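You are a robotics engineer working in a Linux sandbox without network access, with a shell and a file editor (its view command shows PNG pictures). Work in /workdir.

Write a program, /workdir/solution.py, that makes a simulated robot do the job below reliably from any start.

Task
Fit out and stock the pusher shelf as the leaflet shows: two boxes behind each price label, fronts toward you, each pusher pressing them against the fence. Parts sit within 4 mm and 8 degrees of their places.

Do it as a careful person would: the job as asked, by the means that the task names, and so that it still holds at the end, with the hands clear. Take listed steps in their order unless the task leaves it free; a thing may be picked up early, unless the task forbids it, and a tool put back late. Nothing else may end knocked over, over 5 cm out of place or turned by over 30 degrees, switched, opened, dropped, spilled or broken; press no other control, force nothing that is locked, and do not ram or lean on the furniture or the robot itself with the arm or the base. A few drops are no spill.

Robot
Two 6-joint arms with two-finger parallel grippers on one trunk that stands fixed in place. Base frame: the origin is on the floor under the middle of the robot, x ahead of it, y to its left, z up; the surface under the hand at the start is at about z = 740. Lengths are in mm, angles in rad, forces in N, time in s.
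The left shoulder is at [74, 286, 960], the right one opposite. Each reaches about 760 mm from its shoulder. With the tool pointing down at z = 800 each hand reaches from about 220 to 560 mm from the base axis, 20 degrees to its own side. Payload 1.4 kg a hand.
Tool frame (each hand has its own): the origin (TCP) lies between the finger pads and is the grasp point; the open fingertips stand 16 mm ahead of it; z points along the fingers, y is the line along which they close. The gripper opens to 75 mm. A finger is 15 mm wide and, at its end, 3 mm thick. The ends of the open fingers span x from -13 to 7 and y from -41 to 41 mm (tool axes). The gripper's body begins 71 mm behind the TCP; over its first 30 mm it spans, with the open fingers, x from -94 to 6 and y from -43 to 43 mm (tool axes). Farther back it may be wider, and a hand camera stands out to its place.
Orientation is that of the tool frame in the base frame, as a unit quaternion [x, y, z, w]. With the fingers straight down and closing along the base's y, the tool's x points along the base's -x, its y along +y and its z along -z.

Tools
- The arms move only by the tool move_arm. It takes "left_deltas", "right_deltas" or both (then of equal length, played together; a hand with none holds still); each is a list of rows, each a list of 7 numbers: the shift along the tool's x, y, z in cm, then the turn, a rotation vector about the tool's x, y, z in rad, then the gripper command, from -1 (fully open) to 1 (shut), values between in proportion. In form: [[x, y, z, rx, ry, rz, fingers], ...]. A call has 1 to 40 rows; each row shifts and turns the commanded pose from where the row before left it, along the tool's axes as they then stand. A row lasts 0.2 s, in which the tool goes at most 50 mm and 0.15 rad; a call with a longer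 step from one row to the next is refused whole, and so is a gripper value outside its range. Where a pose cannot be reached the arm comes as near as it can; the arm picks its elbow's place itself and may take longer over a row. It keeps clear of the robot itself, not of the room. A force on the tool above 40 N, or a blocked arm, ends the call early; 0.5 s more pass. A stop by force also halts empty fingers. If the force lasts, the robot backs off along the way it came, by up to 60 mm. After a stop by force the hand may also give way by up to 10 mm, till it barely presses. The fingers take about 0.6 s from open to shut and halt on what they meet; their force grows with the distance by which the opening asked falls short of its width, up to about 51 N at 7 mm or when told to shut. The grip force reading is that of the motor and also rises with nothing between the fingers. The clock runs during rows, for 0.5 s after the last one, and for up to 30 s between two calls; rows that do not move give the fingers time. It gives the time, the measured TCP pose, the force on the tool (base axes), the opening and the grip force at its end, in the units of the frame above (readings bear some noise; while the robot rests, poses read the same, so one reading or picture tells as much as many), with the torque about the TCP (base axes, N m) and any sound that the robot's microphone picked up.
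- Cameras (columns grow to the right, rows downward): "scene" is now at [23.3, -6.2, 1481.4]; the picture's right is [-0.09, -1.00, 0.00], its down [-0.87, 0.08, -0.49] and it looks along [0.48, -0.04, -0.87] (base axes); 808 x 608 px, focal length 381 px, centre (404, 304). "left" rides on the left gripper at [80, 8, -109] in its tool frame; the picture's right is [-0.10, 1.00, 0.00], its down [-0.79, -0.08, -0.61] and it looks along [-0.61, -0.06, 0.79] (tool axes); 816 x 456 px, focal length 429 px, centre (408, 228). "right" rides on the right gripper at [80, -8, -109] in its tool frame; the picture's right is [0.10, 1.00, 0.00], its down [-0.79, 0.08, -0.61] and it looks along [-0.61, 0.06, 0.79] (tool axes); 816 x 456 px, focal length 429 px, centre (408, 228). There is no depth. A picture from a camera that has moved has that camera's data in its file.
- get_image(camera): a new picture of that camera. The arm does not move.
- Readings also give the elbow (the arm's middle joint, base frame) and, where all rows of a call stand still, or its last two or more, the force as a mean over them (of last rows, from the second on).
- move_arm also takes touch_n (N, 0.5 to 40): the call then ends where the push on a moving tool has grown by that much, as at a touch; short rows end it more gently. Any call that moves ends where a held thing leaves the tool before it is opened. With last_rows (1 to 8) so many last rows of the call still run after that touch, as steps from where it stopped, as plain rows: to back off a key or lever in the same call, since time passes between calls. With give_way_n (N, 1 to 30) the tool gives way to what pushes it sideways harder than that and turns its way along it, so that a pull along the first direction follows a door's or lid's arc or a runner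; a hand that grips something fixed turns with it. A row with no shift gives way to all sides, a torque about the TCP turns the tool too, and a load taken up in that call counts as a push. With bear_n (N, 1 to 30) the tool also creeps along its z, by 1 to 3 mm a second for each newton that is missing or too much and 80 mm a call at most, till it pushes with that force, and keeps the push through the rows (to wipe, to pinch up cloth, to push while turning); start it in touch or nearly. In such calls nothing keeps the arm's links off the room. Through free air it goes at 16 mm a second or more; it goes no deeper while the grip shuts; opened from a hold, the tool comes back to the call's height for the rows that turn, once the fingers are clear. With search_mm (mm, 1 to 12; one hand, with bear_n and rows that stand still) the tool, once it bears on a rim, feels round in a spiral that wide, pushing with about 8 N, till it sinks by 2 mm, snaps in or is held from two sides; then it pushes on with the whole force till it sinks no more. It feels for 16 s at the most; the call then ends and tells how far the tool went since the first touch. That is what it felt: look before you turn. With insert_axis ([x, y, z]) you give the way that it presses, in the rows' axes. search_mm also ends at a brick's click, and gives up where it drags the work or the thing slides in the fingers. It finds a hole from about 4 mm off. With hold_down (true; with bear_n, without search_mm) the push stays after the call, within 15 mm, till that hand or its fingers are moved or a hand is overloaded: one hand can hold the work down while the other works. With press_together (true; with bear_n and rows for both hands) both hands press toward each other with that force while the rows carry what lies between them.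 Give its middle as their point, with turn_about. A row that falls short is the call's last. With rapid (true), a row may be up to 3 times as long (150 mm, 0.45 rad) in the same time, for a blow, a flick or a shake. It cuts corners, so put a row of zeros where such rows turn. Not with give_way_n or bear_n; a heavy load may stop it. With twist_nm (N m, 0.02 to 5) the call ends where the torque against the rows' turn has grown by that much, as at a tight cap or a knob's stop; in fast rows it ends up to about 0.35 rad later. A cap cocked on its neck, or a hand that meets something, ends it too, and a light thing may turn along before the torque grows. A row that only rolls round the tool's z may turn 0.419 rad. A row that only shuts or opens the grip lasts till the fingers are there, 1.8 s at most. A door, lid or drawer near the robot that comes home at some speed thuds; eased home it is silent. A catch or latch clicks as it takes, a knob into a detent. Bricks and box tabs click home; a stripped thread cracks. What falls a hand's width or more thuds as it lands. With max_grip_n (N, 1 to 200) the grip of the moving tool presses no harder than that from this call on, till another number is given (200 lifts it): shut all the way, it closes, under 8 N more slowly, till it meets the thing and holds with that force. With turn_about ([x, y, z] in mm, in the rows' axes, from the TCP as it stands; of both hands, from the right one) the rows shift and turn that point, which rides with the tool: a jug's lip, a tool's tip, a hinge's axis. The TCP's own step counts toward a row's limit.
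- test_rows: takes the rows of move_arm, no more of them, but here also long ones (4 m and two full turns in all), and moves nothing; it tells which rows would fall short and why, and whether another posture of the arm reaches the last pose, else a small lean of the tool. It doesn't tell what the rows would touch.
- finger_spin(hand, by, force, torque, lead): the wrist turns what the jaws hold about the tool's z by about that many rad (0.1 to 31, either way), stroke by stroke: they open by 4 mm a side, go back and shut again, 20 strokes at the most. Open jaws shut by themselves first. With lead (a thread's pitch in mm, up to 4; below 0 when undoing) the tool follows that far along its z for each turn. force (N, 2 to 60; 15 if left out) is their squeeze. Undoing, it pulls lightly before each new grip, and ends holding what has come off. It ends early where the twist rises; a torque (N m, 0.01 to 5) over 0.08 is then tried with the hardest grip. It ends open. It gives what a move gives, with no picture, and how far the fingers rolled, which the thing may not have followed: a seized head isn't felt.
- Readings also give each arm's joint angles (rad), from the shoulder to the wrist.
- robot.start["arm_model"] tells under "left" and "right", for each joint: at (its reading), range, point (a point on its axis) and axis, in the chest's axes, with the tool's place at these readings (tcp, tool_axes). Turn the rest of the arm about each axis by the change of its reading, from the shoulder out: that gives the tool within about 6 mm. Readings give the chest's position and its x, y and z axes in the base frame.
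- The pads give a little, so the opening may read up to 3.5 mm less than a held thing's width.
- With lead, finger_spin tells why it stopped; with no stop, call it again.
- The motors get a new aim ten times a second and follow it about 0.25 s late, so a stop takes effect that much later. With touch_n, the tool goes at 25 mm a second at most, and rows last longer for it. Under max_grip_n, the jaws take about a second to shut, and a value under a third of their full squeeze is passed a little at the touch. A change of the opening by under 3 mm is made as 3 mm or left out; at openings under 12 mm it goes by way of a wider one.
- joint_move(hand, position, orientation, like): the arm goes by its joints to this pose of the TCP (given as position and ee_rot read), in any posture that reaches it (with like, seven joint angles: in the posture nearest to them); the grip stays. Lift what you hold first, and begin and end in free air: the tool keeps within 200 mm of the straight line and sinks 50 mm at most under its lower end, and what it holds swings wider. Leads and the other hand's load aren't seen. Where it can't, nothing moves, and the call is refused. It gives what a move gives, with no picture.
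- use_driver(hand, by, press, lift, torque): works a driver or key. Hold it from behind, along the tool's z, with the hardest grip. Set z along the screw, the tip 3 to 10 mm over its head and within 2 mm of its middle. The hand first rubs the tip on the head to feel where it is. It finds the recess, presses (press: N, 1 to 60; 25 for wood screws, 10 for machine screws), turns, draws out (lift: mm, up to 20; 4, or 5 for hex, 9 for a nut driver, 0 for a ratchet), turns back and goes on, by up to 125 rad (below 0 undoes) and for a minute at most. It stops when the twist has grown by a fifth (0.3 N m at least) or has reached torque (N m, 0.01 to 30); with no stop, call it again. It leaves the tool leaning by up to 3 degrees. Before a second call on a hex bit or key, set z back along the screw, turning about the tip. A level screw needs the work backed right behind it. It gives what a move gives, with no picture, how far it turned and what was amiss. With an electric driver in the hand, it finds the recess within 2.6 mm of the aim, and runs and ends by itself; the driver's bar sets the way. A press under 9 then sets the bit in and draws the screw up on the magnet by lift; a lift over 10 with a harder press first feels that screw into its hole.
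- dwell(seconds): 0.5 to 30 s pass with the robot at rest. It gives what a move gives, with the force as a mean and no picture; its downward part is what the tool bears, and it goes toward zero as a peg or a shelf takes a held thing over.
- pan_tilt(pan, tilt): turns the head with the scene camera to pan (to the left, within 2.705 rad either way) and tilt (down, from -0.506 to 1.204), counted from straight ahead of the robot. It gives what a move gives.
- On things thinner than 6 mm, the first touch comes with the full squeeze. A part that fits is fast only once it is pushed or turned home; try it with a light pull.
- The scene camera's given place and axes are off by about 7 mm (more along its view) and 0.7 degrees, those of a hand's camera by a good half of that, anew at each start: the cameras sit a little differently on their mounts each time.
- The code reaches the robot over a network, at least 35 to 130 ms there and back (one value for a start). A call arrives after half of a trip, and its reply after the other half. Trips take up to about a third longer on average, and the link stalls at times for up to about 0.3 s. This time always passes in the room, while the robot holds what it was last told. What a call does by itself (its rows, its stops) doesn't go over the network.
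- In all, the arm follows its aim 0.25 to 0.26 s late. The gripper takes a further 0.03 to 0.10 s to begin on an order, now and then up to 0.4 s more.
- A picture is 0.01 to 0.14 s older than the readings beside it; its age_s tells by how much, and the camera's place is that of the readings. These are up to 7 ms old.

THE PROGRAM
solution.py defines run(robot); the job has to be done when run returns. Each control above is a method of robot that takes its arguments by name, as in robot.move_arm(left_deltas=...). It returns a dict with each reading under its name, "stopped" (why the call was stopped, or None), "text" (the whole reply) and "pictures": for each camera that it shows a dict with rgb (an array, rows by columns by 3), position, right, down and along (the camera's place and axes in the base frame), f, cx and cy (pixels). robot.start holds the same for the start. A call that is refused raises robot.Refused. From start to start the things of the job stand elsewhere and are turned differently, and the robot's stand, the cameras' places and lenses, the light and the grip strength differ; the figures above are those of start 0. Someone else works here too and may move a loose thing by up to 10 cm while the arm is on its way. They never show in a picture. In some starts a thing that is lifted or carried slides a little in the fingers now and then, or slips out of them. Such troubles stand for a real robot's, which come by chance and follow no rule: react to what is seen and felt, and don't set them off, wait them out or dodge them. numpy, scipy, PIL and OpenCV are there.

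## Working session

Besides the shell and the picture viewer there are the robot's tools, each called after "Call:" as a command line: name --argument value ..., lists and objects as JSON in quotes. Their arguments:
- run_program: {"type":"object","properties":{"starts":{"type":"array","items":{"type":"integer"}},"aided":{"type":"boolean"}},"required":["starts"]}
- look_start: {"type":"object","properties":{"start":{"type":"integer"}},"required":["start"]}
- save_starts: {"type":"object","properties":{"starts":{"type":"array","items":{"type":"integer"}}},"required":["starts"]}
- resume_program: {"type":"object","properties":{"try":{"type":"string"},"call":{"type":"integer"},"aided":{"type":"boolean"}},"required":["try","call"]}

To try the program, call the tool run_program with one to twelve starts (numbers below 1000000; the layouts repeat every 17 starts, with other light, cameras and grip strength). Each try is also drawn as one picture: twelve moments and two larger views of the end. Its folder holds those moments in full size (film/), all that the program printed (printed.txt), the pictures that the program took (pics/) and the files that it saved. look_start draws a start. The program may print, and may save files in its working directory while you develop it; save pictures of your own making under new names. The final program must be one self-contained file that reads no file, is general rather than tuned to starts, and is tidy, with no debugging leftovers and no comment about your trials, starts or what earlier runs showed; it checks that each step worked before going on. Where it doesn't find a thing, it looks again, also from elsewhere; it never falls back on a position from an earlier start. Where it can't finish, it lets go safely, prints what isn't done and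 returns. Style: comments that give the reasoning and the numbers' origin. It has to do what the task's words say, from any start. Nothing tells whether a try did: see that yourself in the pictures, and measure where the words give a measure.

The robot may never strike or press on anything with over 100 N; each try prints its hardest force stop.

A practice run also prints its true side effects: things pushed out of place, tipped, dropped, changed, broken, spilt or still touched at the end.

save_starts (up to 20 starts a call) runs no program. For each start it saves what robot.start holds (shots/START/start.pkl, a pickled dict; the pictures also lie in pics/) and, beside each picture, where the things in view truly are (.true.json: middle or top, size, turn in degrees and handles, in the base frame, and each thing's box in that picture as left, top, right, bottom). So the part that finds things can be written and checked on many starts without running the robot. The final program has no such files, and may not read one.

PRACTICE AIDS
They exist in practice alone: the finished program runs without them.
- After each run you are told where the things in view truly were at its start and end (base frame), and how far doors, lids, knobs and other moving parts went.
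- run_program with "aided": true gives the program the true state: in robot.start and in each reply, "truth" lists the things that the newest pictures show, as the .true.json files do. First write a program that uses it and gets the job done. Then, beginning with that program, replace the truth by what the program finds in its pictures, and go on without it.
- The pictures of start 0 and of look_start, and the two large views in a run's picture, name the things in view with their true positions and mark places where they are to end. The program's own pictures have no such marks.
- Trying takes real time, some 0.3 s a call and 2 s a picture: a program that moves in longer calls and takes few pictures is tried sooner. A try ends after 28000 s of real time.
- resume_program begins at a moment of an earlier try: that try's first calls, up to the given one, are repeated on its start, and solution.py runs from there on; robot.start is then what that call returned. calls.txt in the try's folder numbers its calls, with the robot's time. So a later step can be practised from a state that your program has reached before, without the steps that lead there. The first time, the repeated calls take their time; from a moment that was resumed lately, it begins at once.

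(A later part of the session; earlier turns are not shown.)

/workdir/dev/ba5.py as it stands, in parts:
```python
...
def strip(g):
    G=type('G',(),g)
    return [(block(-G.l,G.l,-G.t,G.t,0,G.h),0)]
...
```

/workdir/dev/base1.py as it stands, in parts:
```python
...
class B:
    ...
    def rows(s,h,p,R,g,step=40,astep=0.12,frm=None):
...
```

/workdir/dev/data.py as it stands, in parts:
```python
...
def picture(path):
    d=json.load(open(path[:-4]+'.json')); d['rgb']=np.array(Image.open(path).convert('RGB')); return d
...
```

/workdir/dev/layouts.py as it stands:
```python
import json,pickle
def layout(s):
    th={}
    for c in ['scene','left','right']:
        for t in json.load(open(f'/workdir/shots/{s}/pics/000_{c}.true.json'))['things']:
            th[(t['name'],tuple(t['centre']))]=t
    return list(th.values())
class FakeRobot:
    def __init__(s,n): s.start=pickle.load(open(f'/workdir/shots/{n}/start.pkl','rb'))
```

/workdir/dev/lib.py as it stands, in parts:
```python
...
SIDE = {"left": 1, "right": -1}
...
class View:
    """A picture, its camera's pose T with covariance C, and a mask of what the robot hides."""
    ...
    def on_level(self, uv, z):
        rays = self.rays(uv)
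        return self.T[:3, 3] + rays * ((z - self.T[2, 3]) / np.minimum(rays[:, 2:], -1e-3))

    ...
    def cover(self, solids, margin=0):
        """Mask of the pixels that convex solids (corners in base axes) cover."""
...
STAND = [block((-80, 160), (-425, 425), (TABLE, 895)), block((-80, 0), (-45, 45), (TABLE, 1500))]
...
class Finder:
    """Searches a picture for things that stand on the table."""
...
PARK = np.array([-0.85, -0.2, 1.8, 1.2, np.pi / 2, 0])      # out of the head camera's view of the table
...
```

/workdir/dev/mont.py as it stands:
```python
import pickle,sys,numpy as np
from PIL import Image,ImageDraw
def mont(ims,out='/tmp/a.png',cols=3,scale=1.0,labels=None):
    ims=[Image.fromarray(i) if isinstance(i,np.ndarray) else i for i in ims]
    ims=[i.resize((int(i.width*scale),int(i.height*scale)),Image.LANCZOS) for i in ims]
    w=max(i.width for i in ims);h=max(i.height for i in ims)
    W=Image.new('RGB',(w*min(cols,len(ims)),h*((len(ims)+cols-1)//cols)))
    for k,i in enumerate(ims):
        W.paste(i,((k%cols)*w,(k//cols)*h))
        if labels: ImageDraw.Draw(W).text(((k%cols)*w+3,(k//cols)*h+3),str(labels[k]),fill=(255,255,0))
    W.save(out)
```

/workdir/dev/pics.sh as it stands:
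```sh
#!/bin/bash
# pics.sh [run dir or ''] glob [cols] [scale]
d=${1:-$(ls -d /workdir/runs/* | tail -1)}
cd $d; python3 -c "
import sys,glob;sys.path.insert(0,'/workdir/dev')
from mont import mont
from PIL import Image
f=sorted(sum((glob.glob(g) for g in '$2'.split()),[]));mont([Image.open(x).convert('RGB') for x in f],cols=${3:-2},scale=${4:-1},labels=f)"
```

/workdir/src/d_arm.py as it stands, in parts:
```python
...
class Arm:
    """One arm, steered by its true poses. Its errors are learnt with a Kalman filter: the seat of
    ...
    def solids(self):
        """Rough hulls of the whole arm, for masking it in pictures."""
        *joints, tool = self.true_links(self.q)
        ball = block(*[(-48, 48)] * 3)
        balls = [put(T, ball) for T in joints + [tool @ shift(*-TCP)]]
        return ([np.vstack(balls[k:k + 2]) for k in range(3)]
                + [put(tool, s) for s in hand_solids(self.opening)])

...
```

View /workdir/runs/020_start34/pics/005_scene.png

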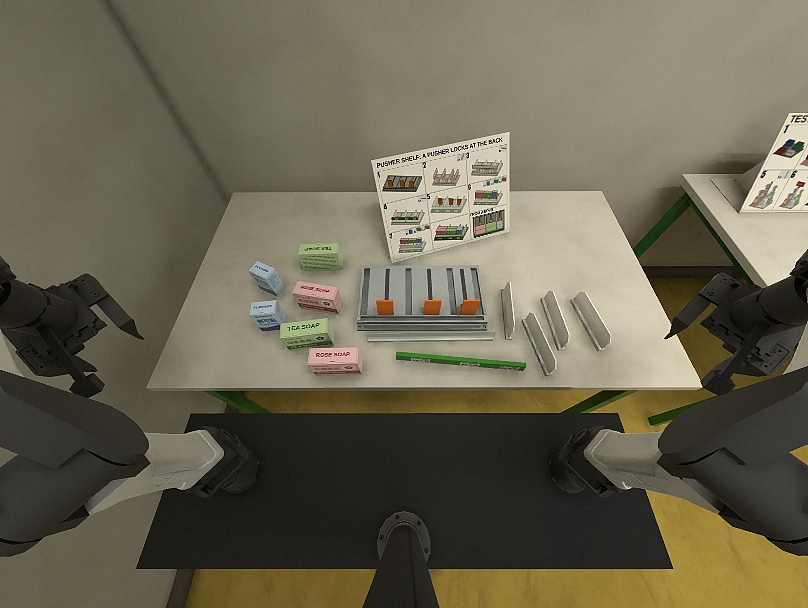

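```bash
cd /workdir; cat > /tmp/t.py <<'E'
exec(open('/workdir/dev/data.py').read())
pic=picture('/workdir/runs/020_start34/pics/005_scene.png')
r=FakeRobot(0); arms=[Arm(r,n) for n in SIDE]
for a in arms: a.q=PARK
v=View(pic); v.hidden=v.cover(STAND[:1]+[s for a in arms for s in a.solids()],3); f=Finder(v)
_, _, stats, centres = cv2.connectedComponentsWithStats(cv2.morphologyEx(f.tinted["pusher"].astype(np.uint8), cv2.MORPH_OPEN, np.ones((5, 5))))
o=np.argsort(-stats[1:,4])[:20]
print(np.c_[stats[1:][o],v.on_level(centres[1:][o],798)])
E
OMP_NUM_THREADS=1 python3 /tmp/t.py; grep -v "OFF\|bias" runs/020_start35/log.txt | cut -c1-190 | sed -n 14,130p
```

```text
[[ 246.    392.    280.     19.   4579.    215.65   44.62  798.  ]
 [ 186.    596.    121.     12.   1403.   -109.71  259.32  798.  ]
 [ 652.    277.     55.     39.   1297.    510.85 -749.25  798.  ]
 [ 444.    595.    105.     13.   1197.   -109.38 -151.59  798.  ]
 [ 625.    595.     69.     13.    847.   -109.68 -417.63  798.  ]
 [ 553.    595.     70.     13.    787.   -109.91 -298.29  798.  ]
 [ 529.    392.     54.     19.    716.    217.13 -334.04  798.  ]
 [ 712.    582.     48.     26.    691.   -106.29 -549.81  798.  ]
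 [ 312.    596.     51.     12.    590.   -109.64  109.18  798.  ]
 [ 686.    340.     35.     25.    564.    332.06 -722.76  798.  ]
 [ 621.    392.     48.     16.    420.    218.77 -532.58  798.  ]
 [ 425.    300.     15.     14.    193.    460.86  -75.56  798.  ]
 [ 378.    300.     15.     14.    191.    460.62   48.52  798.  ]
 [ 462.    301.     16.     13.    187.    460.31 -174.62  798.  ]
 [ 699.    585.     16.     23.    162.   -102.83 -501.01  798.  ]
 [ 775.    601.     23.      7.    111.   -114.61 -622.18  798.  ]
 [ 701.    569.      9.     15.    106.    -79.48 -510.79  798.  ]
 [ 716.    576.      6.      6.     35.    -82.37 -531.99  798.  ]
 [ 611.    405.      6.      5.     30.    200.88 -460.2   798.  ]]
[27 84]   look r sh0.50/792 pu0.60/34 pu0.41/109 pu0.45/103 st0.71/39 fe0.41/241 di0.47/95 di0.62/30 di0.42/97 corr [-0.24  0.66  0.48  0.11 -0.19 -0.06]  w=74.9
[29 89]    found divider 0.45
[29 89] survey: pushers [np.float64(0.0), np.float64(0.0), np.float64(0.0)] missing []
[29 89] STEP divider 1
[29 89] leg left divider [ 547.1 -140.8  740.    -0.     0.   -16.8] [-25.   0.  49. 180.  40. 180.] 0 goal [586.8 261.5 750.    0.   -0.   -0.8]
[32 105]   look l sh0.59/131 di0.68/190 di0.55/211 di0.45/116 corr [ 0.62 -1.69 -1.46  0.33  0.07 -0.22] true-est [-18.8   0.1   0. ] dyaw -0.0 tilt 0 (est 0) w=29.2
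[34 107]   look l sh0.56/422 pu0.41/55 di0.64/63 di0.68/142 di0.45/300 di0.53/233 corr [ 1.52 -1.03 -0.29 -0.   -0.01  0.01] true-est [-19.    0.3   0. ] dyaw -0.7 tilt 0 (est 0) w=29.2
[47 123]    slide [ 0.84 -0.14] 0.99 2.75
[47 123]   look l sh0.60/335 pu0.45/85 ro0.33/114 te0.54/104 te0.32/25 corr [-0.95 -0.45 -0.14  0.17 -0.27  0.07] true-est [-17.7  -1.    1.3] dyaw 0.2 tilt 1 (est 1) w=2.2
[47 123]    room 0.8 0.9
[51 128] peck -5 0.0 [-15.09  -0.76  12.1  -13.76  -1.01  32.83]
[56 133] peck -5 1.68 [-13.78   1.92  11.95 -12.43   2.97  32.88]
[61 138] peck -5 -1.13 [-9.2  -1.84 11.19 -8.08 -2.58 30.21]
[66 143] peck -5 2.91 [-15.9    2.49  11.98 -14.53   2.56  33.01]
[71 147] peck -5 -2.27 [-13.43  -4.7   11.3  -11.92  -5.57  33.41]
[76 152] peck -5 4.58 [-15.1    4.45  12.   -13.56   4.9   34.33]
[81 157] peck -5 -3.3 [-15.44  -3.91  11.96 -13.96  -3.72  33.87]
[87 165]    slide [0.58 1.33] 1.3 3.86
[87 165]   look l sh0.53/432 pu0.20/32 di0.60/47 di0.67/129 di0.57/330 corr [ 0.55  0.23 -0.29 -0.1   0.   -0.04] true-est [-19.    0.3  -0.1] dyaw 0.2 tilt 0 (est 0) w=2.2
[98 182]    found divider 0.47
[98 182] survey: pushers [np.float64(0.0), np.float64(0.0), np.float64(0.0)] missing []
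[98 182] STEP divider 1
[98 182] leg left divider [ 528.4 -137.9  740.     0.    -0.   -17.3] [-25.   0.  49. 180.  40. 180.] 0 goal [586.8 261.5 750.    0.   -0.   -0.8]
[101 198]   look l sh0.61/262 di0.66/253 di0.69/140 di0.60/227 corr [ 0.27  0.63 -0.41 -0.05 -0.01  0.04] true-est [0.5 0.4 0. ] dyaw -0.6 tilt 0 (est 0) w=29.2
[103 200]   look l sh0.55/376 pu0.36/116 di0.50/131 di0.69/127 di0.61/243 di0.59/252 corr [ 0.54  0.59  0.47 -0.04 -0.01  0.04] true-est [-0.1  0.4 -0. ] dyaw -0.5 tilt 0 (est 0) w=29.2
[117 216]    slide [-0.04  0.18] 0.5 1.1
[117 216]   look l sh0.56/333 pu0.42/104 ro0.36/119 te0.54/106 te0.30/39 corr [-0.9  -0.1  -0.1   0.09 -0.16 -0.02] true-est [-0.1 -2.   1.4] dyaw -0.1 tilt 1 (est 1) w=2.2
[117 216]    room 0.81 0.9
[121 221] peck -5 0.0 [-8.53  0.48  2.58 -7.58  0.43 20.09]
[123 223] slid [ 0.01  1.41  8.33  1.35  1.17 29.21]
[124 226] down [0.65 0.29 2.32 0.66 0.99 4.37]
[125 228] pushed [ 0.84  0.68 -0.5   0.85 -0.02  0.79]
[131 236]   look l sh0.59/603 pu0.50/117 pu0.54/20 st0.63/128 ro0.54/17 te0.39/112 fe0.51/290 di0.69/233 corr [-0.12 -0.21  0.8   0.18  0.08 -0.04]  w=13.0
[131 236]    seating [0.69 0.26 0.23 0.3 ]
[133 242] survey: pushers [np.float64(0.0), np.float64(0.0), np.float64(0.0)] missing []
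[133 242] STEP divider 2
[133 242] leg right divider [ 405.9 -240.8  740.     0.    -0.  -158.7] [  0.   0.  49. 180.   0.  -0.] 0 relay [365.1 -74.2 740.    0.    0.  -90. ]
[136 252]   look r sh0.47/640 pu0.49/72 pu0.49/110 pu0.50/81 di0.64/19 st0.65/147 fe0.38/146 di0.45/164 di0.55/262 di0.14/45 corr [-0.71  0.65 -0.51 -0.07  0.05  0.04] true-est [-1.7  0.1 -0
[138 254]   look r sh0.46/498 pu0.50/56 pu0.50/39 st0.65/110 fe0.43/90 di0.47/236 di0.52/307 corr [-0.06  0.33  0.08 -0.06  0.05 -0.02] true-est [-1.5  0.1 -0. ] dyaw -0.1 tilt 0 (est 0) w=2
[151 268]    slide [-0.03  2.42] -1.32 4.45
[151 268]   look r sh0.45/924 pu0.44/48 pu0.42/140 pu0.44/158 st0.46/102 fe0.44/77 corr [-0.06 -0.16  0.15 -0.01 -0.07  0.  ] true-est [-0.1  1.6  1.1] dyaw -0.6 tilt 1 (est 0) w=2.2
[158 280] survey: pushers [np.float64(0.0), np.float64(0.0), np.float64(0.0)] missing []
[158 280] STEP divider 2
[158 280] leg left divider [364.8 -73.9 740.    0.   -0.  -90. ] [  0.   0.  49. 180.  20. 180.] 0 goal [585.1 135.5 750.    0.   -0.   -0.8]
[161 293]   look l st0.76/151 di0.63/159 di0.65/178 di0.61/192 corr [ 0.6   0.01 -0.61 -0.04  0.12  0.01] true-est [ 0.7  0.6 -0. ] dyaw -0.0 tilt 0 (est 0) w=29.2
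[163 295]   look l sh0.38/133 st0.76/185 di0.64/115 di0.61/259 di0.66/181 corr [ 1.36  0.84 -0.85 -0.08  0.17 -0.03] true-est [ 1.2  0.5 -0. ] dyaw -0.0 tilt 0 (est 0) w=29.2
[175 310]    slide [1.72 1.49] -0.48 2.89
[175 310]   look l sh0.65/674 di0.66/161 corr [ 0.31 -1.88  0.19  0.28  0.03 -0.01] true-est [-2.3 -1.4 -0. ] dyaw -0.1 tilt 1 (est 0) w=2.2
[175 310]    room 0.66 0.49
[179 315] peck -5 0.0 [-6.46 -0.41  3.   -5.56 -0.53 20.06]
[181 317] slid [-0.81 -1.21  4.77  0.67 -0.49 26.65]
[182 320] down [-0.26 -1.83  3.89 -0.23 -2.12  6.87]
[183 323] pushed [-1.45 -0.12  1.31 -1.44 -0.3   3.02]
[188 330]   look l sh0.65/600 pu0.43/199 pu0.53/123 st0.67/183 fe0.53/324 di0.72/233 di0.64/20 corr [ 0.73  0.15  0.46  0.03  0.08 -0.03]  w=13.0
[188 330]    seating [0.71 0.28 0.24 0.31]
[190 336] survey: pushers [np.float64(0.0), np.float64(0.0), np.float64(0.0)] missing []
[190 336] STEP divider 3
[190 336] leg right divider [ 583.  -344.3  740.    -0.    -0.   178.7] [  0.   0.  49. 180.  40.  -0.] 0 goal [583.4   9.5 750.   -0.    0.  179.2]
[193 345]   look r di0.37/101 di0.62/158 corr [ 0.25 -0.03 -0.1   0.08  0.02 -0.07] true-est [-0.6  1.2  0. ] dyaw 0.5 tilt 0 (est 0) w=29.2
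[195 346]   look r di0.52/229 di0.53/214 corr [ 0.11  0.11  0.22 -0.03 -0.02  0.04] true-est [-0.3  0.4  0. ] dyaw 0.4 tilt 0 (est 0) w=29.2
[209 362]    slide [ 0.37 -0.79] 0.03 0.91
[209 362]   look r sh0.59/329 pu0.29/55 di0.62/186 corr [-0.09  0.92 -0.57 -0.18 -0.01 -0.09] true-est [-1.7 -1.6  1.9] dyaw -0.1 tilt 0 (est 0) w=2.2
[209 362]    room 0.56 0.39
[213 367] peck -5 0.0 [-8.86 -3.35 10.02 -7.74 -2.99 29.13]
[218 372] peck -5 2.98 [-9.17  2.14  5.   -8.32  2.   21.67]
[220 374] slid [ 3.05  0.51  8.21  4.1   0.62 26.62]
[221 377] down [ 6.36  1.46 10.33  6.37  0.66 12.19]
[222 380] pushed [ 5.48  0.67  9.43  5.48 -0.02  9.82]
[223 383] pushed [-1.18 -2.88  6.29 -1.11 -2.05 11.18]
[228 391]    slide [1.37 1.01] 3.66 7.77
[228 391]   look r di0.52/227 corr [-0.08 -0.12  0.    0.05 -0.03 -0.05] true-est [-2.1 -0.4  2.5] dyaw 0.2 tilt 1 (est 3) w=2.2
[230 392]    slide [1.42 1.23] 3.78 0.38
[230 392]   look r di0.50/249 corr [ 0.08 -0.13  0.11  0.07  0.   -0.07] true-est [-1.4 -1.2  2.8] dyaw 0.2 tilt 0 (est 1) w=2.2
[241 406] survey: pushers [np.float64(0.0), np.float64(0.0), np.float64(0.0)] missing []
[241 406] STEP divider 3
[241 406] leg right divider [ 586.4 -343.5  740.    -0.     0.   178.4] [  0.   0.  49. 180.  40.  -0.] 0 goal [583.4   9.5 750.   -0.    0.  179.2]
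[244 415]   look r di0.47/119 di0.64/144 corr [ 0.03  0.04  0.09 -0.   -0.02  0.03] true-est [-1.5  1.1  0. ] dyaw -0.4 tilt 0 (est 0) w=29.2
[246 416]   look r di0.58/235 di0.51/219 corr [ 0.18  0.09 -0.   -0.04 -0.    0.03] true-est [-1.1  0.6  0. ] dyaw -0.6 tilt 0 (est 0) w=29.2
[260 433]    slide [0.26 0.02] 0.18 0.55
[260 433]   look r sh0.59/392 pu0.38/55 di0.62/183 corr [-0.55  0.34 -0.37  0.08 -0.12  0.06] true-est [-2.3  1.4  0.8] dyaw 0.1 tilt 0 (est 0) w=2.2
[260 433]    room 0.56 0.39
[264 437] peck -5 0.0 [-10.23  -2.19  10.49  -9.12  -1.57  29.42]
[269 442] peck -5 2.39 [-7.4   1.43  2.94 -6.58  1.74 19.28]
[271 445] slid [ 2.89 -1.21  6.37  4.02  0.39 25.47]
[272 447] down [ 8.37  0.72  8.86  8.37 -0.39  9.26]
[273 450] pushed [ 5.67 -0.13  8.22  5.67  0.15  8.29]
[274 453] pushed [ 2.13 -0.29  4.27  2.16 -0.38  7.41]
[279 460]    slide [4.22 4.97] 4.96 14.12
[279 460]   look r di0.52/215 corr [-0.02 -0.02  0.03  0.02 -0.01 -0.03] true-est [-1.2 -0.8  0. ] dyaw -0.3 tilt 4 (est 4) w=2.2
[281 462]    slide [4.28 5.31] 5.11 0.54
[281 462]   look r di0.50/236 corr [ 0.18 -0.1   0.09  0.05  0.02 -0.06] true-est [-0.8 -0.6 -0.4] dyaw -0.2 tilt 1 (est 1) w=2.2
[291 474] survey: pushers [np.float64(0.0), np.float64(0.0), np.float64(0.0)] missing []
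[291 474] STEP divider 3
[291 474] leg right divider [ 588.1 -342.6  740.    -0.    -0.   178.2] [  0.   0.  49. 180.  40.  -0.] 0 goal [583.4   9.5 750.   -0.    0.  179.2]
[294 483]   look r di0.38/90 di0.64/136 corr [ 0.04  0.23 -0.12  0.05  0.   -0.06] true-est [-0.6  1.9 -0. ] dyaw 0.0 tilt 0 (est 0) w=29.2
[296 484]   look r di0.51/240 di0.53/224 corr [ 0.25  0.19  0.12 -0.1  -0.01  0.1 ] true-est [-0.2  1.3 -0. ] dyaw -0.1 tilt 0 (est 0) w=29.2
[310 500]    slide [ 0.64 -0.37] 0.39 1.26
[310 500]   look r sh0.62/382 pu0.32/48 di0.64/178 corr [-0.63 -1.51  0.4   0.22 -0.07  0.14] true-est [-1.8  0.3  0.2] dyaw -0.4 tilt 0 (est 0) w=2.2
[310 500]    room 0.55 0.37
[314 505] peck -5 0.0 [-10.21  -4.25  10.11  -9.21  -3.76  28.13]
[319 510] peck -5 3.42 [-6.39  1.53  6.24 -5.5   1.3  23.29]
[321 512] slid [ 2.79  0.29 10.73  3.72  1.06 28.11]
[322 515] down [ 7.14 -1.77 10.65  7.15 -3.05 12.18]
[323 518] pushed [ 5.49 -2.53  9.83  5.49 -2.07 10.19]
[324 521] pushed [-0.73 -4.47  6.39 -0.66 -5.37 11.04]
[329 529]    slide [1.36 1.08] 3.47 7.4
[329 529]   look r di0.51/211 corr [-0.14  0.03 -0.09  0.01 -0.03 -0.03] true-est [-1.3 -1.3  2.7] dyaw 0.2 tilt 1 (est 3) w=2.2
[331 531]    slide [1.53 1.1 ] 3.59 0.37
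[331 531]   look r di0.53/238 corr [ 0.16 -0.09  0.11  0.06  0.02 -0.06] true-est [-1.7 -1.2  1.3] dyaw -0.3 tilt 1 (est 1) w=2.2
[341 545] survey: pushers [np.float64(0.0), np.float64(0.0), np.float64(0.0)] missing []
[341 545] STEP divider 3
[341 545] leg right divider [ 586.1 -218.8  740.     0.    -0.     0.4] [  0.   0.  49. 180.  40. 180.] 0 goal [583.4   9.5 750.    0.   -0.   -0.8]
[344 556]   look r sh0.62/233 di0.65/109 di0.45/103 corr [ 0.49  0.86  0.07 -0.27 -0.01  0.02] true-est [ 1.  -0.2  0. ] dyaw -0.2 tilt 0 (est 0) w=29.2
[346 558]   look r sh0.65/261 di0.56/177 di0.44/193 corr [ 0.06  0.45 -0.31 -0.09 -0.   -0.01] true-est [1.7 0.1 0. ] dyaw -0.4 tilt 0 (est 0) w=29.2
[360 572]    slide [4.28 4.75] -0.99 7.82
[360 572]   look r sh0.56/500 pu0.59/20 di0.67/186 corr [-0.29  0.27 -0.46  0.04 -0.04 -0.06] true-est [ 1.7  0.1 -1.3] dyaw 0.0 tilt 2 (est 2) w=2.2
[362 574]    slide [4.27 4.7 ] -1.01 0.08
```

```bash
cd /workdir; cat > dev/ins.py <<'E'
import sys,glob,re
for f in sorted(sum((glob.glob(f'/workdir/runs/{p}*/log.txt') for p in sys.argv[2:]),[])):
    cur=None; rows=[]
    for l in open(f):
        t=l.split('] ',1)[1] if '] ' in l else l
        num=lambda s:[float(x) for x in re.findall(r'-?\d+\.?\d*',s)]
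        if t.startswith('STEP'): step=t[5:].strip()
        if t.startswith('leg') and 'goal' in t:
            g=num(re.findall(r'\[[^\]]*\]',t)[1]); cur=dict(kind=t.split()[2],s=f"{f.split('/')[-2][-2:]} {l.split()[0][1:]:>4} {step[:9]:9} {t.split()[1][0]} t{g[4]:3.0f}",p=[],r='',e=''); rows.append(cur)
        if not cur: continue
        if 'look' in t and 'true-est' in t and not cur['p']: cur['e']=str(num(t.split('true-est')[1])[:3])
        if t.startswith('peck'): cur['p'].append(num(t)[2:])
        for k in('slid ','down','pushed','levelled'):
            if t.startswith(k):
                v=num(t); cur['r']+=f" {k[0]}({v[0]:.0f} {v[1]:.0f} {v[2]:.0f}/{v[5]:.0f})"
        if 'seating' in t: cur['r']+=' seat'+('OK' if num(t)[0]==max(num(t)) else 'NO')
        if t.startswith('survey'): cur=None
    for c in rows:
        if c['kind'] in sys.argv[1].split(',') and c['p']:
            v=c['p'][-1]; print(c['s'],c['e'],len(c['p']),f"p({v[0]:.0f} {v[1]:.0f} {v[2]:.0f}/{v[5]:.0f})",c['r'])
E
python3 dev/ins.py divider 020
```

```text
35   29 divider 1 l t 40 [-17.7, -1.0, 1.3] 7 p(-15 -4 12/34) 
35   98 divider 1 l t 40 [-0.1, -2.0, 1.4] 1 p(-9 0 3/20)  s(0 1 8/29) d(1 0 2/4) p(1 1 -0/1) seatOK
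35  158 divider 2 l t 20 [-2.3, -1.4, -0.0] 1 p(-6 -0 3/20)  s(-1 -1 5/27) d(-0 -2 4/7) p(-1 -0 1/3) seatOK
35  190 divider 3 r t 40 [-1.7, -1.6, 1.9] 2 p(-9 2 5/22)  s(3 1 8/27) d(6 1 10/12) p(5 1 9/10) p(-1 -3 6/11)
35  241 divider 3 r t 40 [-2.3, 1.4, 0.8] 2 p(-7 1 3/19)  s(3 -1 6/25) d(8 1 9/9) p(6 -0 8/8) p(2 -0 4/7)
35  291 divider 3 r t 40 [-1.8, 0.3, 0.2] 2 p(-6 2 6/23)  s(3 0 11/28) d(7 -2 11/12) p(5 -3 10/10) p(-1 -4 6/11)
35  341 divider 3 r t 40 [2.1, -0.5, -0.1] 1 p(-5 1 1/18)  s(3 2 3/21) d(4 2 6/10) p(4 2 -1/-0) seatOK
35  377 divider 4 r t 30 [-1.9, -0.2, 1.1] 2 p(-7 1 5/23)  s(2 0 8/28) d(9 2 10/10) p(7 2 9/7) p(2 1 2/4) seatNO
35  414 divider 4 r t 30 [2.3, -0.9, 0.2] 2 p(-6 2 4/21)  s(-2 0 9/31) d(6 3 11/9) p(5 1 10/8) p(-3 0 3/6)
35  464 divider 4 r t 20 [-0.4, -0.1, 0.7] 1 p(-6 -1 3/20)  s(1 -2 3/23) d(2 -2 4/8) p(3 -2 -0/-0) seatOK
36   31 divider 1 l t 40 [-1.1, 0.5, 0.9] 1 p(-6 0 -0/17)  s(1 0 6/26) d(2 0 0/4) p(2 -0 -1/-0) seatOK
36   65 divider 2 r t 30 [1.8, 0.1, 1.2] 3 p(-7 -1 0/17)  s(2 1 1/19) d(3 0 4/7) p(3 1 -1/-1) seatOK
36  110 divider 3 r t 10 [1.0, -0.3, -0.9] 1 p(-6 1 2/19)  s(2 2 5/25) d(3 2 2/5) p(4 3 -0/0) seatOK
36  148 divider 4 r t  0 [1.6, -0.6, 1.1] 1 p(-5 0 2/19)  s(2 1 4/23) d(3 -0 0/4) p(3 1 -0/-0) seatOK
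37   52 divider 1 r t 50 [-0.5, -1.6, -5.2] 1 p(-5 -0 5/21)  s(3 -1 7/24) d(2 -1 12/17) p(3 -2 5/6) p(3 -2 5/6)
37   94 divider 1 r t 50 [0.9, -0.1, -3.3] 1 p(-6 0 4/19)  s(2 -2 6/24) d(2 -2 10/15) p(2 -2 3/4) p(3 -2 3/5) seatOK
37  126 divider 2 r t 20 [-0.6, -0.1, -0.0] 1 p(-8 -1 3/20)  s(2 -0 7/26) d(3 -2 10/14) p(2 -2 -0/0) seatOK
37  157 divider 3 r t 10 [0.1, 0.8, -3.1] 1 p(-4 1 5/19)  s(2 1 5/23) d(1 1 4/9) p(1 2 4/6) p(2 2 4/7)
37  197 divider 3 r t 10 [1.3, -0.5, 0.6] 1 p(-8 2 4/22)  s(3 2 6/25) d(2 2 4/7) p(2 3 -0/2) seatOK
37  230 divider 4 r t 10 [13.9, 0.6, 13.1] 1 p(-5 1 -2/14)  s(1 1 -2/19) d(2 0 -1/1) seatOK
38   56 divider 1 l t 10 [1.4, 0.9, 1.2] 1 p(-9 -1 3/20)  s(2 -2 4/24) d(2 -1 3/6) p(3 -2 -1/-1) seatOK
38   91 divider 2 r t 30 [-3.8, -0.2, 1.7] 2 p(-6 2 -1/15)  s(3 -0 -0/19) d(3 0 3/5) p(4 -0 -0/-0) seatOK
38  129 divider 3 r t 20 [0.3, -0.5, 0.1] 1 p(-8 0 4/22)  s(2 1 9/27) d(2 2 3/8) p(2 3 -0/0) seatOK
38  163 divider 4 r t 10 [-2.7, 0.7, 2.0] 1 p(-6 -1 2/19)  s(1 -2 3/24) d(2 -1 2/5) p(2 -1 0/1) seatOK
40   29 divider 1 r t 30 [-0.1, 0.0, -0.5] 1 p(-7 -1 0/16)  s(3 -3 1/19) d(4 -2 6/10) p(4 -3 -0/-0) seatOK
40   60 divider 2 r t 20 [2.0, 0.2, 1.4] 1 p(-8 0 3/20)  s(2 2 5/24) d(2 1 2/6) p(3 2 -1/0) seatOK
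40   94 divider 3 r t 10 [1.7, 0.0, 0.2] 1 p(-6 0 -1/17)  s(1 1 -0/20) d(2 1 -0/3) seatOK
40  126 divider 4 r t 10 [1.5, -0.1, 0.9] 1 p(-7 -0 2/19)  s(2 -0 4/25) d(2 -1 2/3) seatOK
41   90 divider 1 l t 20 [-198.4, -219.1, -65.6] 1 p(-7 -1 3/20)  s(11 -1 3/18)
```

```bash
cd /workdir; python3 dev/ins.py fence,strip 020 019; python3 dev/ins.py rose,tea,plaster 020
```

```text
17  208 fence     l t 10 [0.2, 0.5, 1.0] 1 p(-5 -0 -0/17)  s(1 1 -0/20) d(2 1 -0/11) p(2 1 -1/-2)
17  238 price str r t 10 [-0.3, 2.3, 0.6] 3 p(-3 -1 7/26)  s(1 -2 4/16) d(1 -2 6/0) p(1 -3 2/-2)
18  179 fence     l t 10 [-0.2, -0.9, 1.1] 1 p(-6 2 -0/17)  s(2 2 -1/16) d(3 2 -2/10) p(4 2 -2/-3)
18  210 price str l t 10 [0.2, -0.1, 0.6] 1 p(-5 1 5/24)  s(3 -0 5/19) d(4 0 1/-0)
19  149 fence     l t  0 [-0.0, 2.1, 0.2] 1 p(-5 -0 0/17)  s(2 0 0/20) d(3 0 -0/7) p(2 0 -1/5) p(2 0 -1/5) p(2 -0 -1/4)
19  184 price str r t 10 [-1.2, 0.5, 0.9] 2 p(-4 -1 7/23)  s(1 -1 6/15) d(1 -1 4/0) p(1 -2 2/-1)
21  184 fence     l t 10 [1.0, 1.2, 0.0] 3 p(-5 -1 0/18)  s(0 -0 -1/19) d(2 -1 -1/6) p(3 -0 -1/-0)
25  189 fence     l t  0 [-0.1, 0.1, 0.5] 1 p(-6 -1 0/17)  s(-3 1 -0/23) d(-0 -0 1/9) p(-1 -0 1/5) p(-1 -0 2/3)
25  225 price str l t 10 [0.1, 0.6, 1.3] 1 p(-5 0 4/22)  s(1 -2 6/17) d(1 -2 2/-1)
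30  160 fence     l t  0 [-1.0, 2.3, -0.1] 3 p(-7 -2 -0/17)  s(-2 -0 -1/22) d(0 -1 -0/7) p(-0 -1 -1/1)
30  231 price str l t 10 [0.1, 0.8, 0.8] 1 p(-4 -1 5/22)  s(1 -2 5/17) d(1 -2 3/-1) p(1 -2 1/-2)
35  498 fence     l t  0 [-2.6, -0.4, -0.1] 1 p(-5 0 2/19)  s(-0 0 1/21) d(1 0 1/13) p(2 0 -0/-1) seatOK
35  542 price str l t 10 [-1.8, -0.2, -1.7] 1 p(-6 1 6/21)  s(4 -0 11/23) d(3 0 3/2) seatOK
36  179 fence     l t  0 [-1.9, 1.4, -3.6] 3 p(-9 -0 1/22)  s(-0 0 1/26) d(-0 -1 0/9) p(2 0 -1/2) seatOK
36  225 price str l t 10 [-0.0, -0.7, 0.3] 1 p(-4 1 6/22)  s(2 1 12/23) d(2 0 4/-0) p(2 -0 2/-2) seatOK
37  260 fence     l t  0 [0.3, 1.6, -0.1] 1 p(-5 -1 0/17)  s(-2 1 -0/23) d(1 -0 1/10) p(2 -0 -0/-1) seatOK
37  322 price str r t 10 [-1.4, 0.1, -0.2] 2 p(-3 -1 5/21)  s(1 -2 9/18) d(1 -2 6/1) p(1 -2 4/-0) p(1 -2 2/-1) seatOK
38  197 fence     l t 10 [0.1, -1.7, 1.4] 2 p(-5 1 1/18)  s(1 3 -0/24) d(2 2 0/6) p(2 3 -1/-1) seatOK
38  234 price str r t 10 [-1.1, -0.1, 0.3] 1 p(-3 0 6/25)  s(0 -1 12/21) d(0 -0 5/1) p(0 -1 3/-0) seatOK
40  158 fence     r t 10 [-1.2, 0.0, 0.5] 1 p(-5 1 -0/17)  s(3 2 -0/21) d(4 3 -0/6) p(3 2 -1/2) seatOK
40  190 price str r t 10 [-1.3, -0.5, 0.4] 1 p(-5 1 6/23)  s(1 0 10/22) d(1 0 7/-0) p(2 -1 3/-1) seatOK
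35  637 front pla r t 30 [0.1, 0.6, 0.2] 1 p(-7 1 42/54)  l(2 1 39/39) d(-1 -0 0/0)
35  671 front ros l t  0 [0.9, -0.1, 0.8] 1 p(-6 -0 39/54)  l(-0 -1 35/36) d(0 1 1/1)
35  704 front tea l t 10 [-1.3, -1.0, 0.9] 1 p(-6 2 40/55)  l(-3 2 38/39) d(0 2 -1/-2)
35  762 back plas r t-30 [-1.1, 0.5, 0.2] 1 p(-6 6 48/60)  l(3 6 39/40) d(-0 1 0/0)
35  795 back rose l t  0 [-1.8, -0.6, 0.7] 1 p(-4 2 40/54)  l(-2 2 31/31) d(1 2 2/1)
35  911 back tea  l t-10 [-2.2, -1.0, -2.7] 1 p(-3 7 42/56)  l(1 5 31/32) d(1 3 2/1)
36  292 front pla l t 10 [-2.3, -0.9, 1.0] 1 p(-5 4 39/50)  l(-1 4 38/39) d(0 -0 -1/-1)
36  324 front ros l t  0 [-1.7, 0.9, 0.3] 1 p(-5 1 42/57)  l(-2 1 36/37) d(1 -1 -0/-1)
36  353 front tea l t  0 [-1.2, 0.6, -0.0] 1 p(-5 1 41/56)  l(-4 1 38/40) d(-1 1 0/0)
36  412 back plas r t 10 [1.8, 0.7, -0.2] 1 p(-6 1 43/55)  l(-3 -0 40/40) d(-1 1 -0/-0)
36  445 back rose l t  0 [2.9, 0.6, 0.8] 1 p(-6 2 45/60)  l(-2 1 37/39) d(-0 1 1/1)
36  479 back tea  l t  0 [-0.1, -0.4, -0.7] 1 p(-5 -1 40/55)  l(-2 3 38/40) d(-0 1 -0/-0)
37  430 front pla r t  0 [-0.7, -0.1, 0.9] 1 p(-7 2 43/55)  l(-1 1 40/40) d(1 1 -1/-1)
37  465 front ros l t  0 [1.1, 2.0, 1.8] 1 p(-6 1 44/59)  l(-3 2 37/39) d(1 0 -0/-1)
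37  497 front tea l t 20 [-2.9, 0.6, 1.4] 1 p(-7 6 42/57)  l(-2 4 38/39) d(-0 0 -1/-1)
37  559 back plas r t-10 [0.7, -1.1, 1.3] 1 p(-5 2 46/58)  l(-1 2 39/40) d(1 -0 -2/-2)
37  600 back rose l t 20 [-0.9, 1.3, 1.5] 1 p(-4 2 41/55)  l(1 3 38/39) d(-1 1 -0/-0)
37  658 back tea  r t 20 [1.3, -1.2, 0.9] 1 p(-5 3 42/57)  l(0 3 37/38) d(1 -1 -2/-2)
38  298 front pla l t 40 [-1.2, -1.9, 0.7] 1 p(-8 1 46/58)  l(-1 1 39/39) d(-2 0 -1/-1)
38  332 front ros l t  0 [0.4, -0.8, 1.4] 1 p(-5 2 42/57)  l(-2 3 39/40) d(1 1 -1/-1)
38  365 front tea l t 20 [-0.8, -0.4, 1.6] 1 p(-6 1 43/58)  l(-3 2 42/43) d(-2 -1 -1/-1)
38  423 back plas r t-10 [1.1, 1.5, 0.4] 1 p(-4 1 45/56)  l(-1 1 36/37) d(0 1 -1/-1)
38  456 back rose l t 10 [-1.0, -2.1, -1.9] 1 p(-6 1 41/55)  l(-0 2 38/40) d(0 -0 -0/-1)
38  524 back tea  r t 30 [-0.8, 3.2, 2.4] 1 p(-7 1 40/55)  l(-1 0 36/37) d(-1 1 -0/-0)
40  285 front pla r t  0 [-1.4, 0.8, 1.3] 1 p(-6 2 43/55)  l(-1 3 38/39) d(-0 0 -2/-1)
40  316 front ros l t 10 [-4.4, -5.9, -4.5] 1 p(-6 1 42/57)  l(-3 2 40/42) d(-0 -0 -1/-1)
40  346 front tea l t 30 [-4.8, -3.0, 1.8] 1 p(-4 -0 43/58)  l(-2 1 40/41) d(-1 1 0/1)
40  406 back plas r t  0 [-0.1, 0.4, 1.8] 1 p(-5 1 41/53)  l(0 -1 36/36) d(0 1 -1/-1)
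40  437 back rose l t 30 [-1.3, -1.7, 0.6] 1 p(-5 -0 39/53)  l(-2 2 37/39) d(1 -1 -2/-2)
40  500 back tea  r t 10 [-0.3, 0.9, 1.0] 1 p(-5 0 40/55)  l(-2 1 38/39) d(1 2 -1/-2)
```

```bash
cd /workdir; grep -v "OFF\|bias\|look\|slide\|peck\|room\|levelled\|down\|slid\|pushed" runs/020_start35/log.txt | cut -c1-170 | sed -n '/STEP price/,$p' | head -90; cat runs/020_start35/printed.txt | cut -c1-200
```

```text
[531 810] STEP price strip
[533 816] leg left strip [337.1  16.3 740.   -0.    0.   86.4] [-15.   0.  30. 180.  10.  -0.] 0 goal [469.5 100.  750.    0.    0.  -90.8]
[542 833] survey: pushers [np.float64(0.0), np.float64(0.0), np.float64(0.0)] missing []
[542 833] STEP price strip
[542 833] leg left strip [336.5  15.3 740.    0.   -0.  -93.5] [-15.   0.  30. 180.  10. 180.] 0 goal [469.5 100.  750.    0.    0.  -90.8]
[572 873]    seating [0.62 0.12 0.16 0.19]
[574 878] survey: pushers [np.float64(0.0), np.float64(0.0), np.float64(0.0)] missing []
[574 878] STEP lock the rose pusher
[579 890] shove left [-17.42  -1.02  -3.14] [-9.9  0.5  1. ]
[580 891] shove left [ 1.39 -1.74 -2.49] [-2.6  0.   2.2]
[584 897] survey: pushers [np.float64(134.5), np.float64(0.0), np.float64(0.0)] missing []
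[584 897] STEP lock the tea pusher
[589 912] shove left [-19.87  -2.85  -6.62] [-16.    6.1   2.3]
[590 913] shove left [-7.04 -2.18 -6.12] [-7.9  1.5  0.4]
[591 914] shove left [-2.83 -1.74 -5.88] [-6.1  1.2  0.7]
[592 914] shove left [ 2.46 -1.76 -3.99] [ 1.  -2.3 -0.5]
[597 923] survey: pushers [np.float64(134.5), np.float64(134.5), np.float64(0.0)] missing []
[597 923] STEP lock the plaster pusher
[604 938] shove right [-15.15  -2.82  -1.08] [-10.7  -4.9   1.2]
[605 940] shove right [-1.83 -1.47 -1.68] [-11.9  -5.6   2.7]
[609 946] survey: pushers [np.float64(134.5), np.float64(134.5), np.float64(134.5)] missing []
[609 946] STEP front plaster box
[609 946] leg left plaster [ 454.7  546.2  740.     0.    -0.  -118.2] [  0.   0.  74. 180.  10.  -0.] 0 relay [ 365.    85.8  740.     0.     0.  -157.5]
[637 986] survey: pushers [np.float64(134.5), np.float64(134.5), np.float64(134.5)] missing []
[637 986] STEP front plaster box
[637 986] leg right plaster [ 363.    81.6  740.     0.    -0.  -158.2] [  0.   0.  74. 180.  30.  -0.] 0 goal [514.5 -26.6 762.    0.    0.  -90.8]
[669 1029] placed (np.float64(0.5007458836617357), np.int64(141)) [-2.04  1.19  0.06 -0.51 -0.6   0.07]
[671 1034] survey: pushers [np.float64(134.5), np.float64(134.5), np.float64(134.5)] missing []
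[671 1034] STEP front rose box
[671 1034] leg left rose [376.2 401.6 740.    0.    0.  -62.6] [  0.   0.  66. 180.   0. 180.] 0 goal [518.6 199.4 762.    0.    0.  -90.8]
[702 1075] placed (np.float64(0.7543443095425569), np.int64(118)) [-1.25  0.47 -0.5  -0.23 -0.03 -0.16]
[704 1081] survey: pushers [np.float64(134.5), np.float64(134.5), np.float64(134.5)] missing []
[704 1081] STEP front tea box
[704 1081] leg left tea [476.9 363.7 740.    0.    0.  -80.3] [  0.   0.  66. 180.  10. 180.] 0 goal [516.9  73.4 762.    0.    0.  -90.8]
[735 1125] placed (np.float64(0.7942484280604573), np.int64(119)) [-1.21  2.18 -0.74 -0.31  0.02 -0.04]
[737 1130] survey: pushers [np.float64(134.5), np.float64(134.5), np.float64(134.5)] missing []
[737 1130] STEP back plaster box
[737 1130] leg left plaster [576.7 564.  740.   -0.    0.  -87.1] [   0.    0.   76. -180.   30.  -90.] 0 relay [409.  -34.2 740.    0.    0.  -67.5]
[762 1167] survey: pushers [np.float64(134.5), np.float64(134.5), np.float64(134.5)] missing []
[762 1167] STEP back plaster box
[762 1167] leg right plaster [406.1 -38.9 740.    0.   -0.  -68.9] [ 12.   0.  74. 180. -30. 180.] 0 goal [583.5 -27.5 763.7   5.    0.  -90.8]
[793 1206] placed (np.float64(0.696932135266579), np.int64(146)) [-0.17  1.25 -1.89 -5.22 -0.08 -0.19]
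[795 1211] survey: pushers [np.float64(134.5), np.float64(134.5), np.float64(134.5)] missing []
[795 1211] STEP back rose box
[795 1211] leg left rose [569.3 398.9 740.   -0.   -0.  -88.8] [  0.   0.  66. 180.   0.  -0.] 0 goal [588.4 198.4 763.8   5.    0.  -90.8]
[827 1250] placed (np.float64(0.5011377117415319), np.int64(116)) [ 1.51  3.1  -1.94 -3.31  0.07  0.24]
[829 1254] survey: pushers [np.float64(134.5), np.float64(134.5), np.float64(134.5)] missing []
[829 1254] STEP back tea box
[829 1254] leg left tea [669.2 413.2 740.    0.    0.  -60.7] [-15.    0.   74.2 180.  -10.   -0. ] -15 relay [387.  325.8 740.    0.    0.  -67.5]
[844 1276] survey: pushers [np.float64(134.5), np.float64(134.5), np.float64(134.5)] missing []
[844 1276] STEP back tea box
[844 1276] leg left tea [669.3 412.6 740.    0.   -0.  -61.6] [-15.    0.   74.2 180.  -10.   -0. ] -15 relay [387.  325.8 740.    0.    0.  -67.5]
[860 1298] survey: pushers [np.float64(134.5), np.float64(134.5), np.float64(134.5)] missing []
[860 1298] STEP back tea box
[860 1298] leg left tea [668.7 412.6 740.    0.   -0.  -61.5] [-15.    0.   74.2 180.  -10.   -0. ] -15 relay [387.  325.8 740.    0.    0.  -67.5]
[869 1312] survey: pushers [np.float64(134.5), np.float64(134.5), np.float64(134.5)] missing []
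[869 1312] STEP back tea box
[869 1312] leg left tea [668.5 413.  740.    0.    0.  -60.5] [-15.    0.   74.2 180.  -10.   -0. ] -15 relay [387.  325.8 740.    0.    0.  -67.5]
[885 1333] survey: pushers [np.float64(134.5), np.float64(134.5), np.float64(134.5)] missing []
[885 1333] STEP back tea box
[885 1333] leg left tea [668.9 412.5 740.    0.   -0.  -61.9] [  0.    0.   74.2 180.  -20.   -0. ] -15 relay [365.  205.8 740.    0.    0.  -90. ]
[911 1370] survey: pushers [np.float64(134.5), np.float64(134.5), np.float64(134.5)] missing []
[911 1370] STEP back tea box
[911 1370] leg left tea [365.2 203.6 740.    0.    0.  -90.7] [  0.   0.  66. 180. -10.  -0.] 0 goal [596.4  72.3 765.6  10.    0.  -90.8]
[944 1410] placed (np.float64(0.622279868093543), np.int64(180)) [ -0.92   1.01  -5.25 -10.44  -0.15  -0.07]
[946 1415] survey: pushers [np.float64(134.5), np.float64(134.5), np.float64(134.5)] missing []
[946 1415] STEP release the rose pusher
[953 1429] shove left [ 8.82 -0.87  3.59] [7.9 0.8 0. ]
[954 1430] shove left [-3.21 -1.7   1.25] [-8.8  0.7 -1. ]
[957 1437] survey: pushers [np.float64(76.6), np.float64(134.5), np.float64(134.5)] missing []
[957 1437] STEP release the tea pusher
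[958 1437] survey: pushers [np.float64(76.6), np.float64(134.5), np.float64(134.5)] missing []
[958 1437] STEP release the tea pusher
[959 1437] survey: pushers [np.float64(76.6), np.float64(134.5), np.float64(134.5)] missing []
[959 1437] STEP release the tea pusher
[960 1437] survey: pushers [np.float64(76.6), np.float64(134.5), np.float64(134.5)] missing []
[960 1437] STEP release the tea pusher
[961 1437] survey: pushers [np.float64(76.6), np.float64(134.5), np.float64(134.5)] missing []
[961 1437] STEP release the tea pusher
[962 1437] survey: pushers [np.float64(76.6), np.float64(134.5), np.float64(134.5)] missing []
[962 1437] STEP release the tea pusher
[963 1437] survey: pushers [np.float64(76.6), np.float64(134.5), np.float64(134.5)] missing []
[963 1437] STEP release the tea pusher
[964 1437] survey: pushers [np.float64(76.6), np.float64(134.5), np.float64(134.5)] missing []
divider 1: the divider did not find its way in
divider 3: the divider did not go all the way down
divider 3: the divider did not go all the way down
divider 3: the divider did not go all the way down
divider 4: the divider did not go all the way down
price strip: the strip faces the other way
back tea box: the fingers met something
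back tea box: the fingers met something
back tea box: the tea is not where it was
back tea box: the fingers met something
release the tea pusher: the pusher is out of reach
release the tea pusher: the pusher is out of reach
release the tea pusher: the pusher is out of reach
release the tea pusher: the pusher is out of reach
release the tea pusher: the pusher is out of reach
release the tea pusher: the pusher is out of reach
release the tea pusher: the pusher is out of reach
Stopped (too many tries at: release the tea pusher). Not done: release the tea pusher, release the plaster pusher.
real 923 cpu 243 calls 964
```

```bash
cd /workdir; grep -n "look" runs/020_start35/log.txt | sed -n '/\[53[0-9] /p;/\[54[0-9] /p' | cut -c1-250; ls runs/020_start35/ | grep "o05[345]" | tr '\n' ' '; dev/pics.sh runs/020_start35 'o0531.jpg o0533.jpg o0536.jpg o0538.jpg o0539.jpg o0540.jpg' 2 1
```

```text
219:[533 816]   look l sh0.58/423 pu0.60/38 pu0.67/19 di0.74/71 di0.79/55 di0.79/72 fe0.65/166 st0.72/243 ro0.56/58 te0.49/62 te0.48/73 corr [ 0.89 -1.22 -0.98  0.02  0.06  0.21] true-est [0.4 0.4 0. ] dyaw -0.2 tilt 0 (est 0) w=13.3
221:[536 823]   look l sh0.43/338 di0.71/23 fe0.68/183 st0.77/198 corr [ 0.3   0.09 -0.07 -0.01  0.07 -0.  ] true-est [ 0.1 -0.4  0. ] dyaw -0.2 tilt 0 (est 0) w=36.4
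222:[538 825]   look l sh0.33/386 fe0.60/121 st0.76/269 corr [ 0.55  0.24  0.08 -0.    0.09 -0.01] true-est [-0.3 -0.3  0. ] dyaw -0.2 tilt 0 (est 0) w=36.4
227:[545 842]   look l sh0.46/423 pu0.57/68 di0.76/20 fe0.70/253 st0.73/167 corr [ 0.44  0.23 -0.05  0.02  0.04 -0.09] true-est [0.3 0.5 0. ] dyaw 179.8 tilt 0 (est 0) w=36.4
228:[547 844]   look l sh0.36/511 di0.69/16 fe0.64/188 st0.75/209 corr [ 0.24  0.2  -0.11  0.06  0.07  0.01] true-est [0.1 0.5 0. ] dyaw 179.9 tilt 0 (est 0) w=36.4
o0531.jpg o0533.jpg o0536.jpg o0538.jpg o0542.jpg o0545.jpg o0547.jpg 
```

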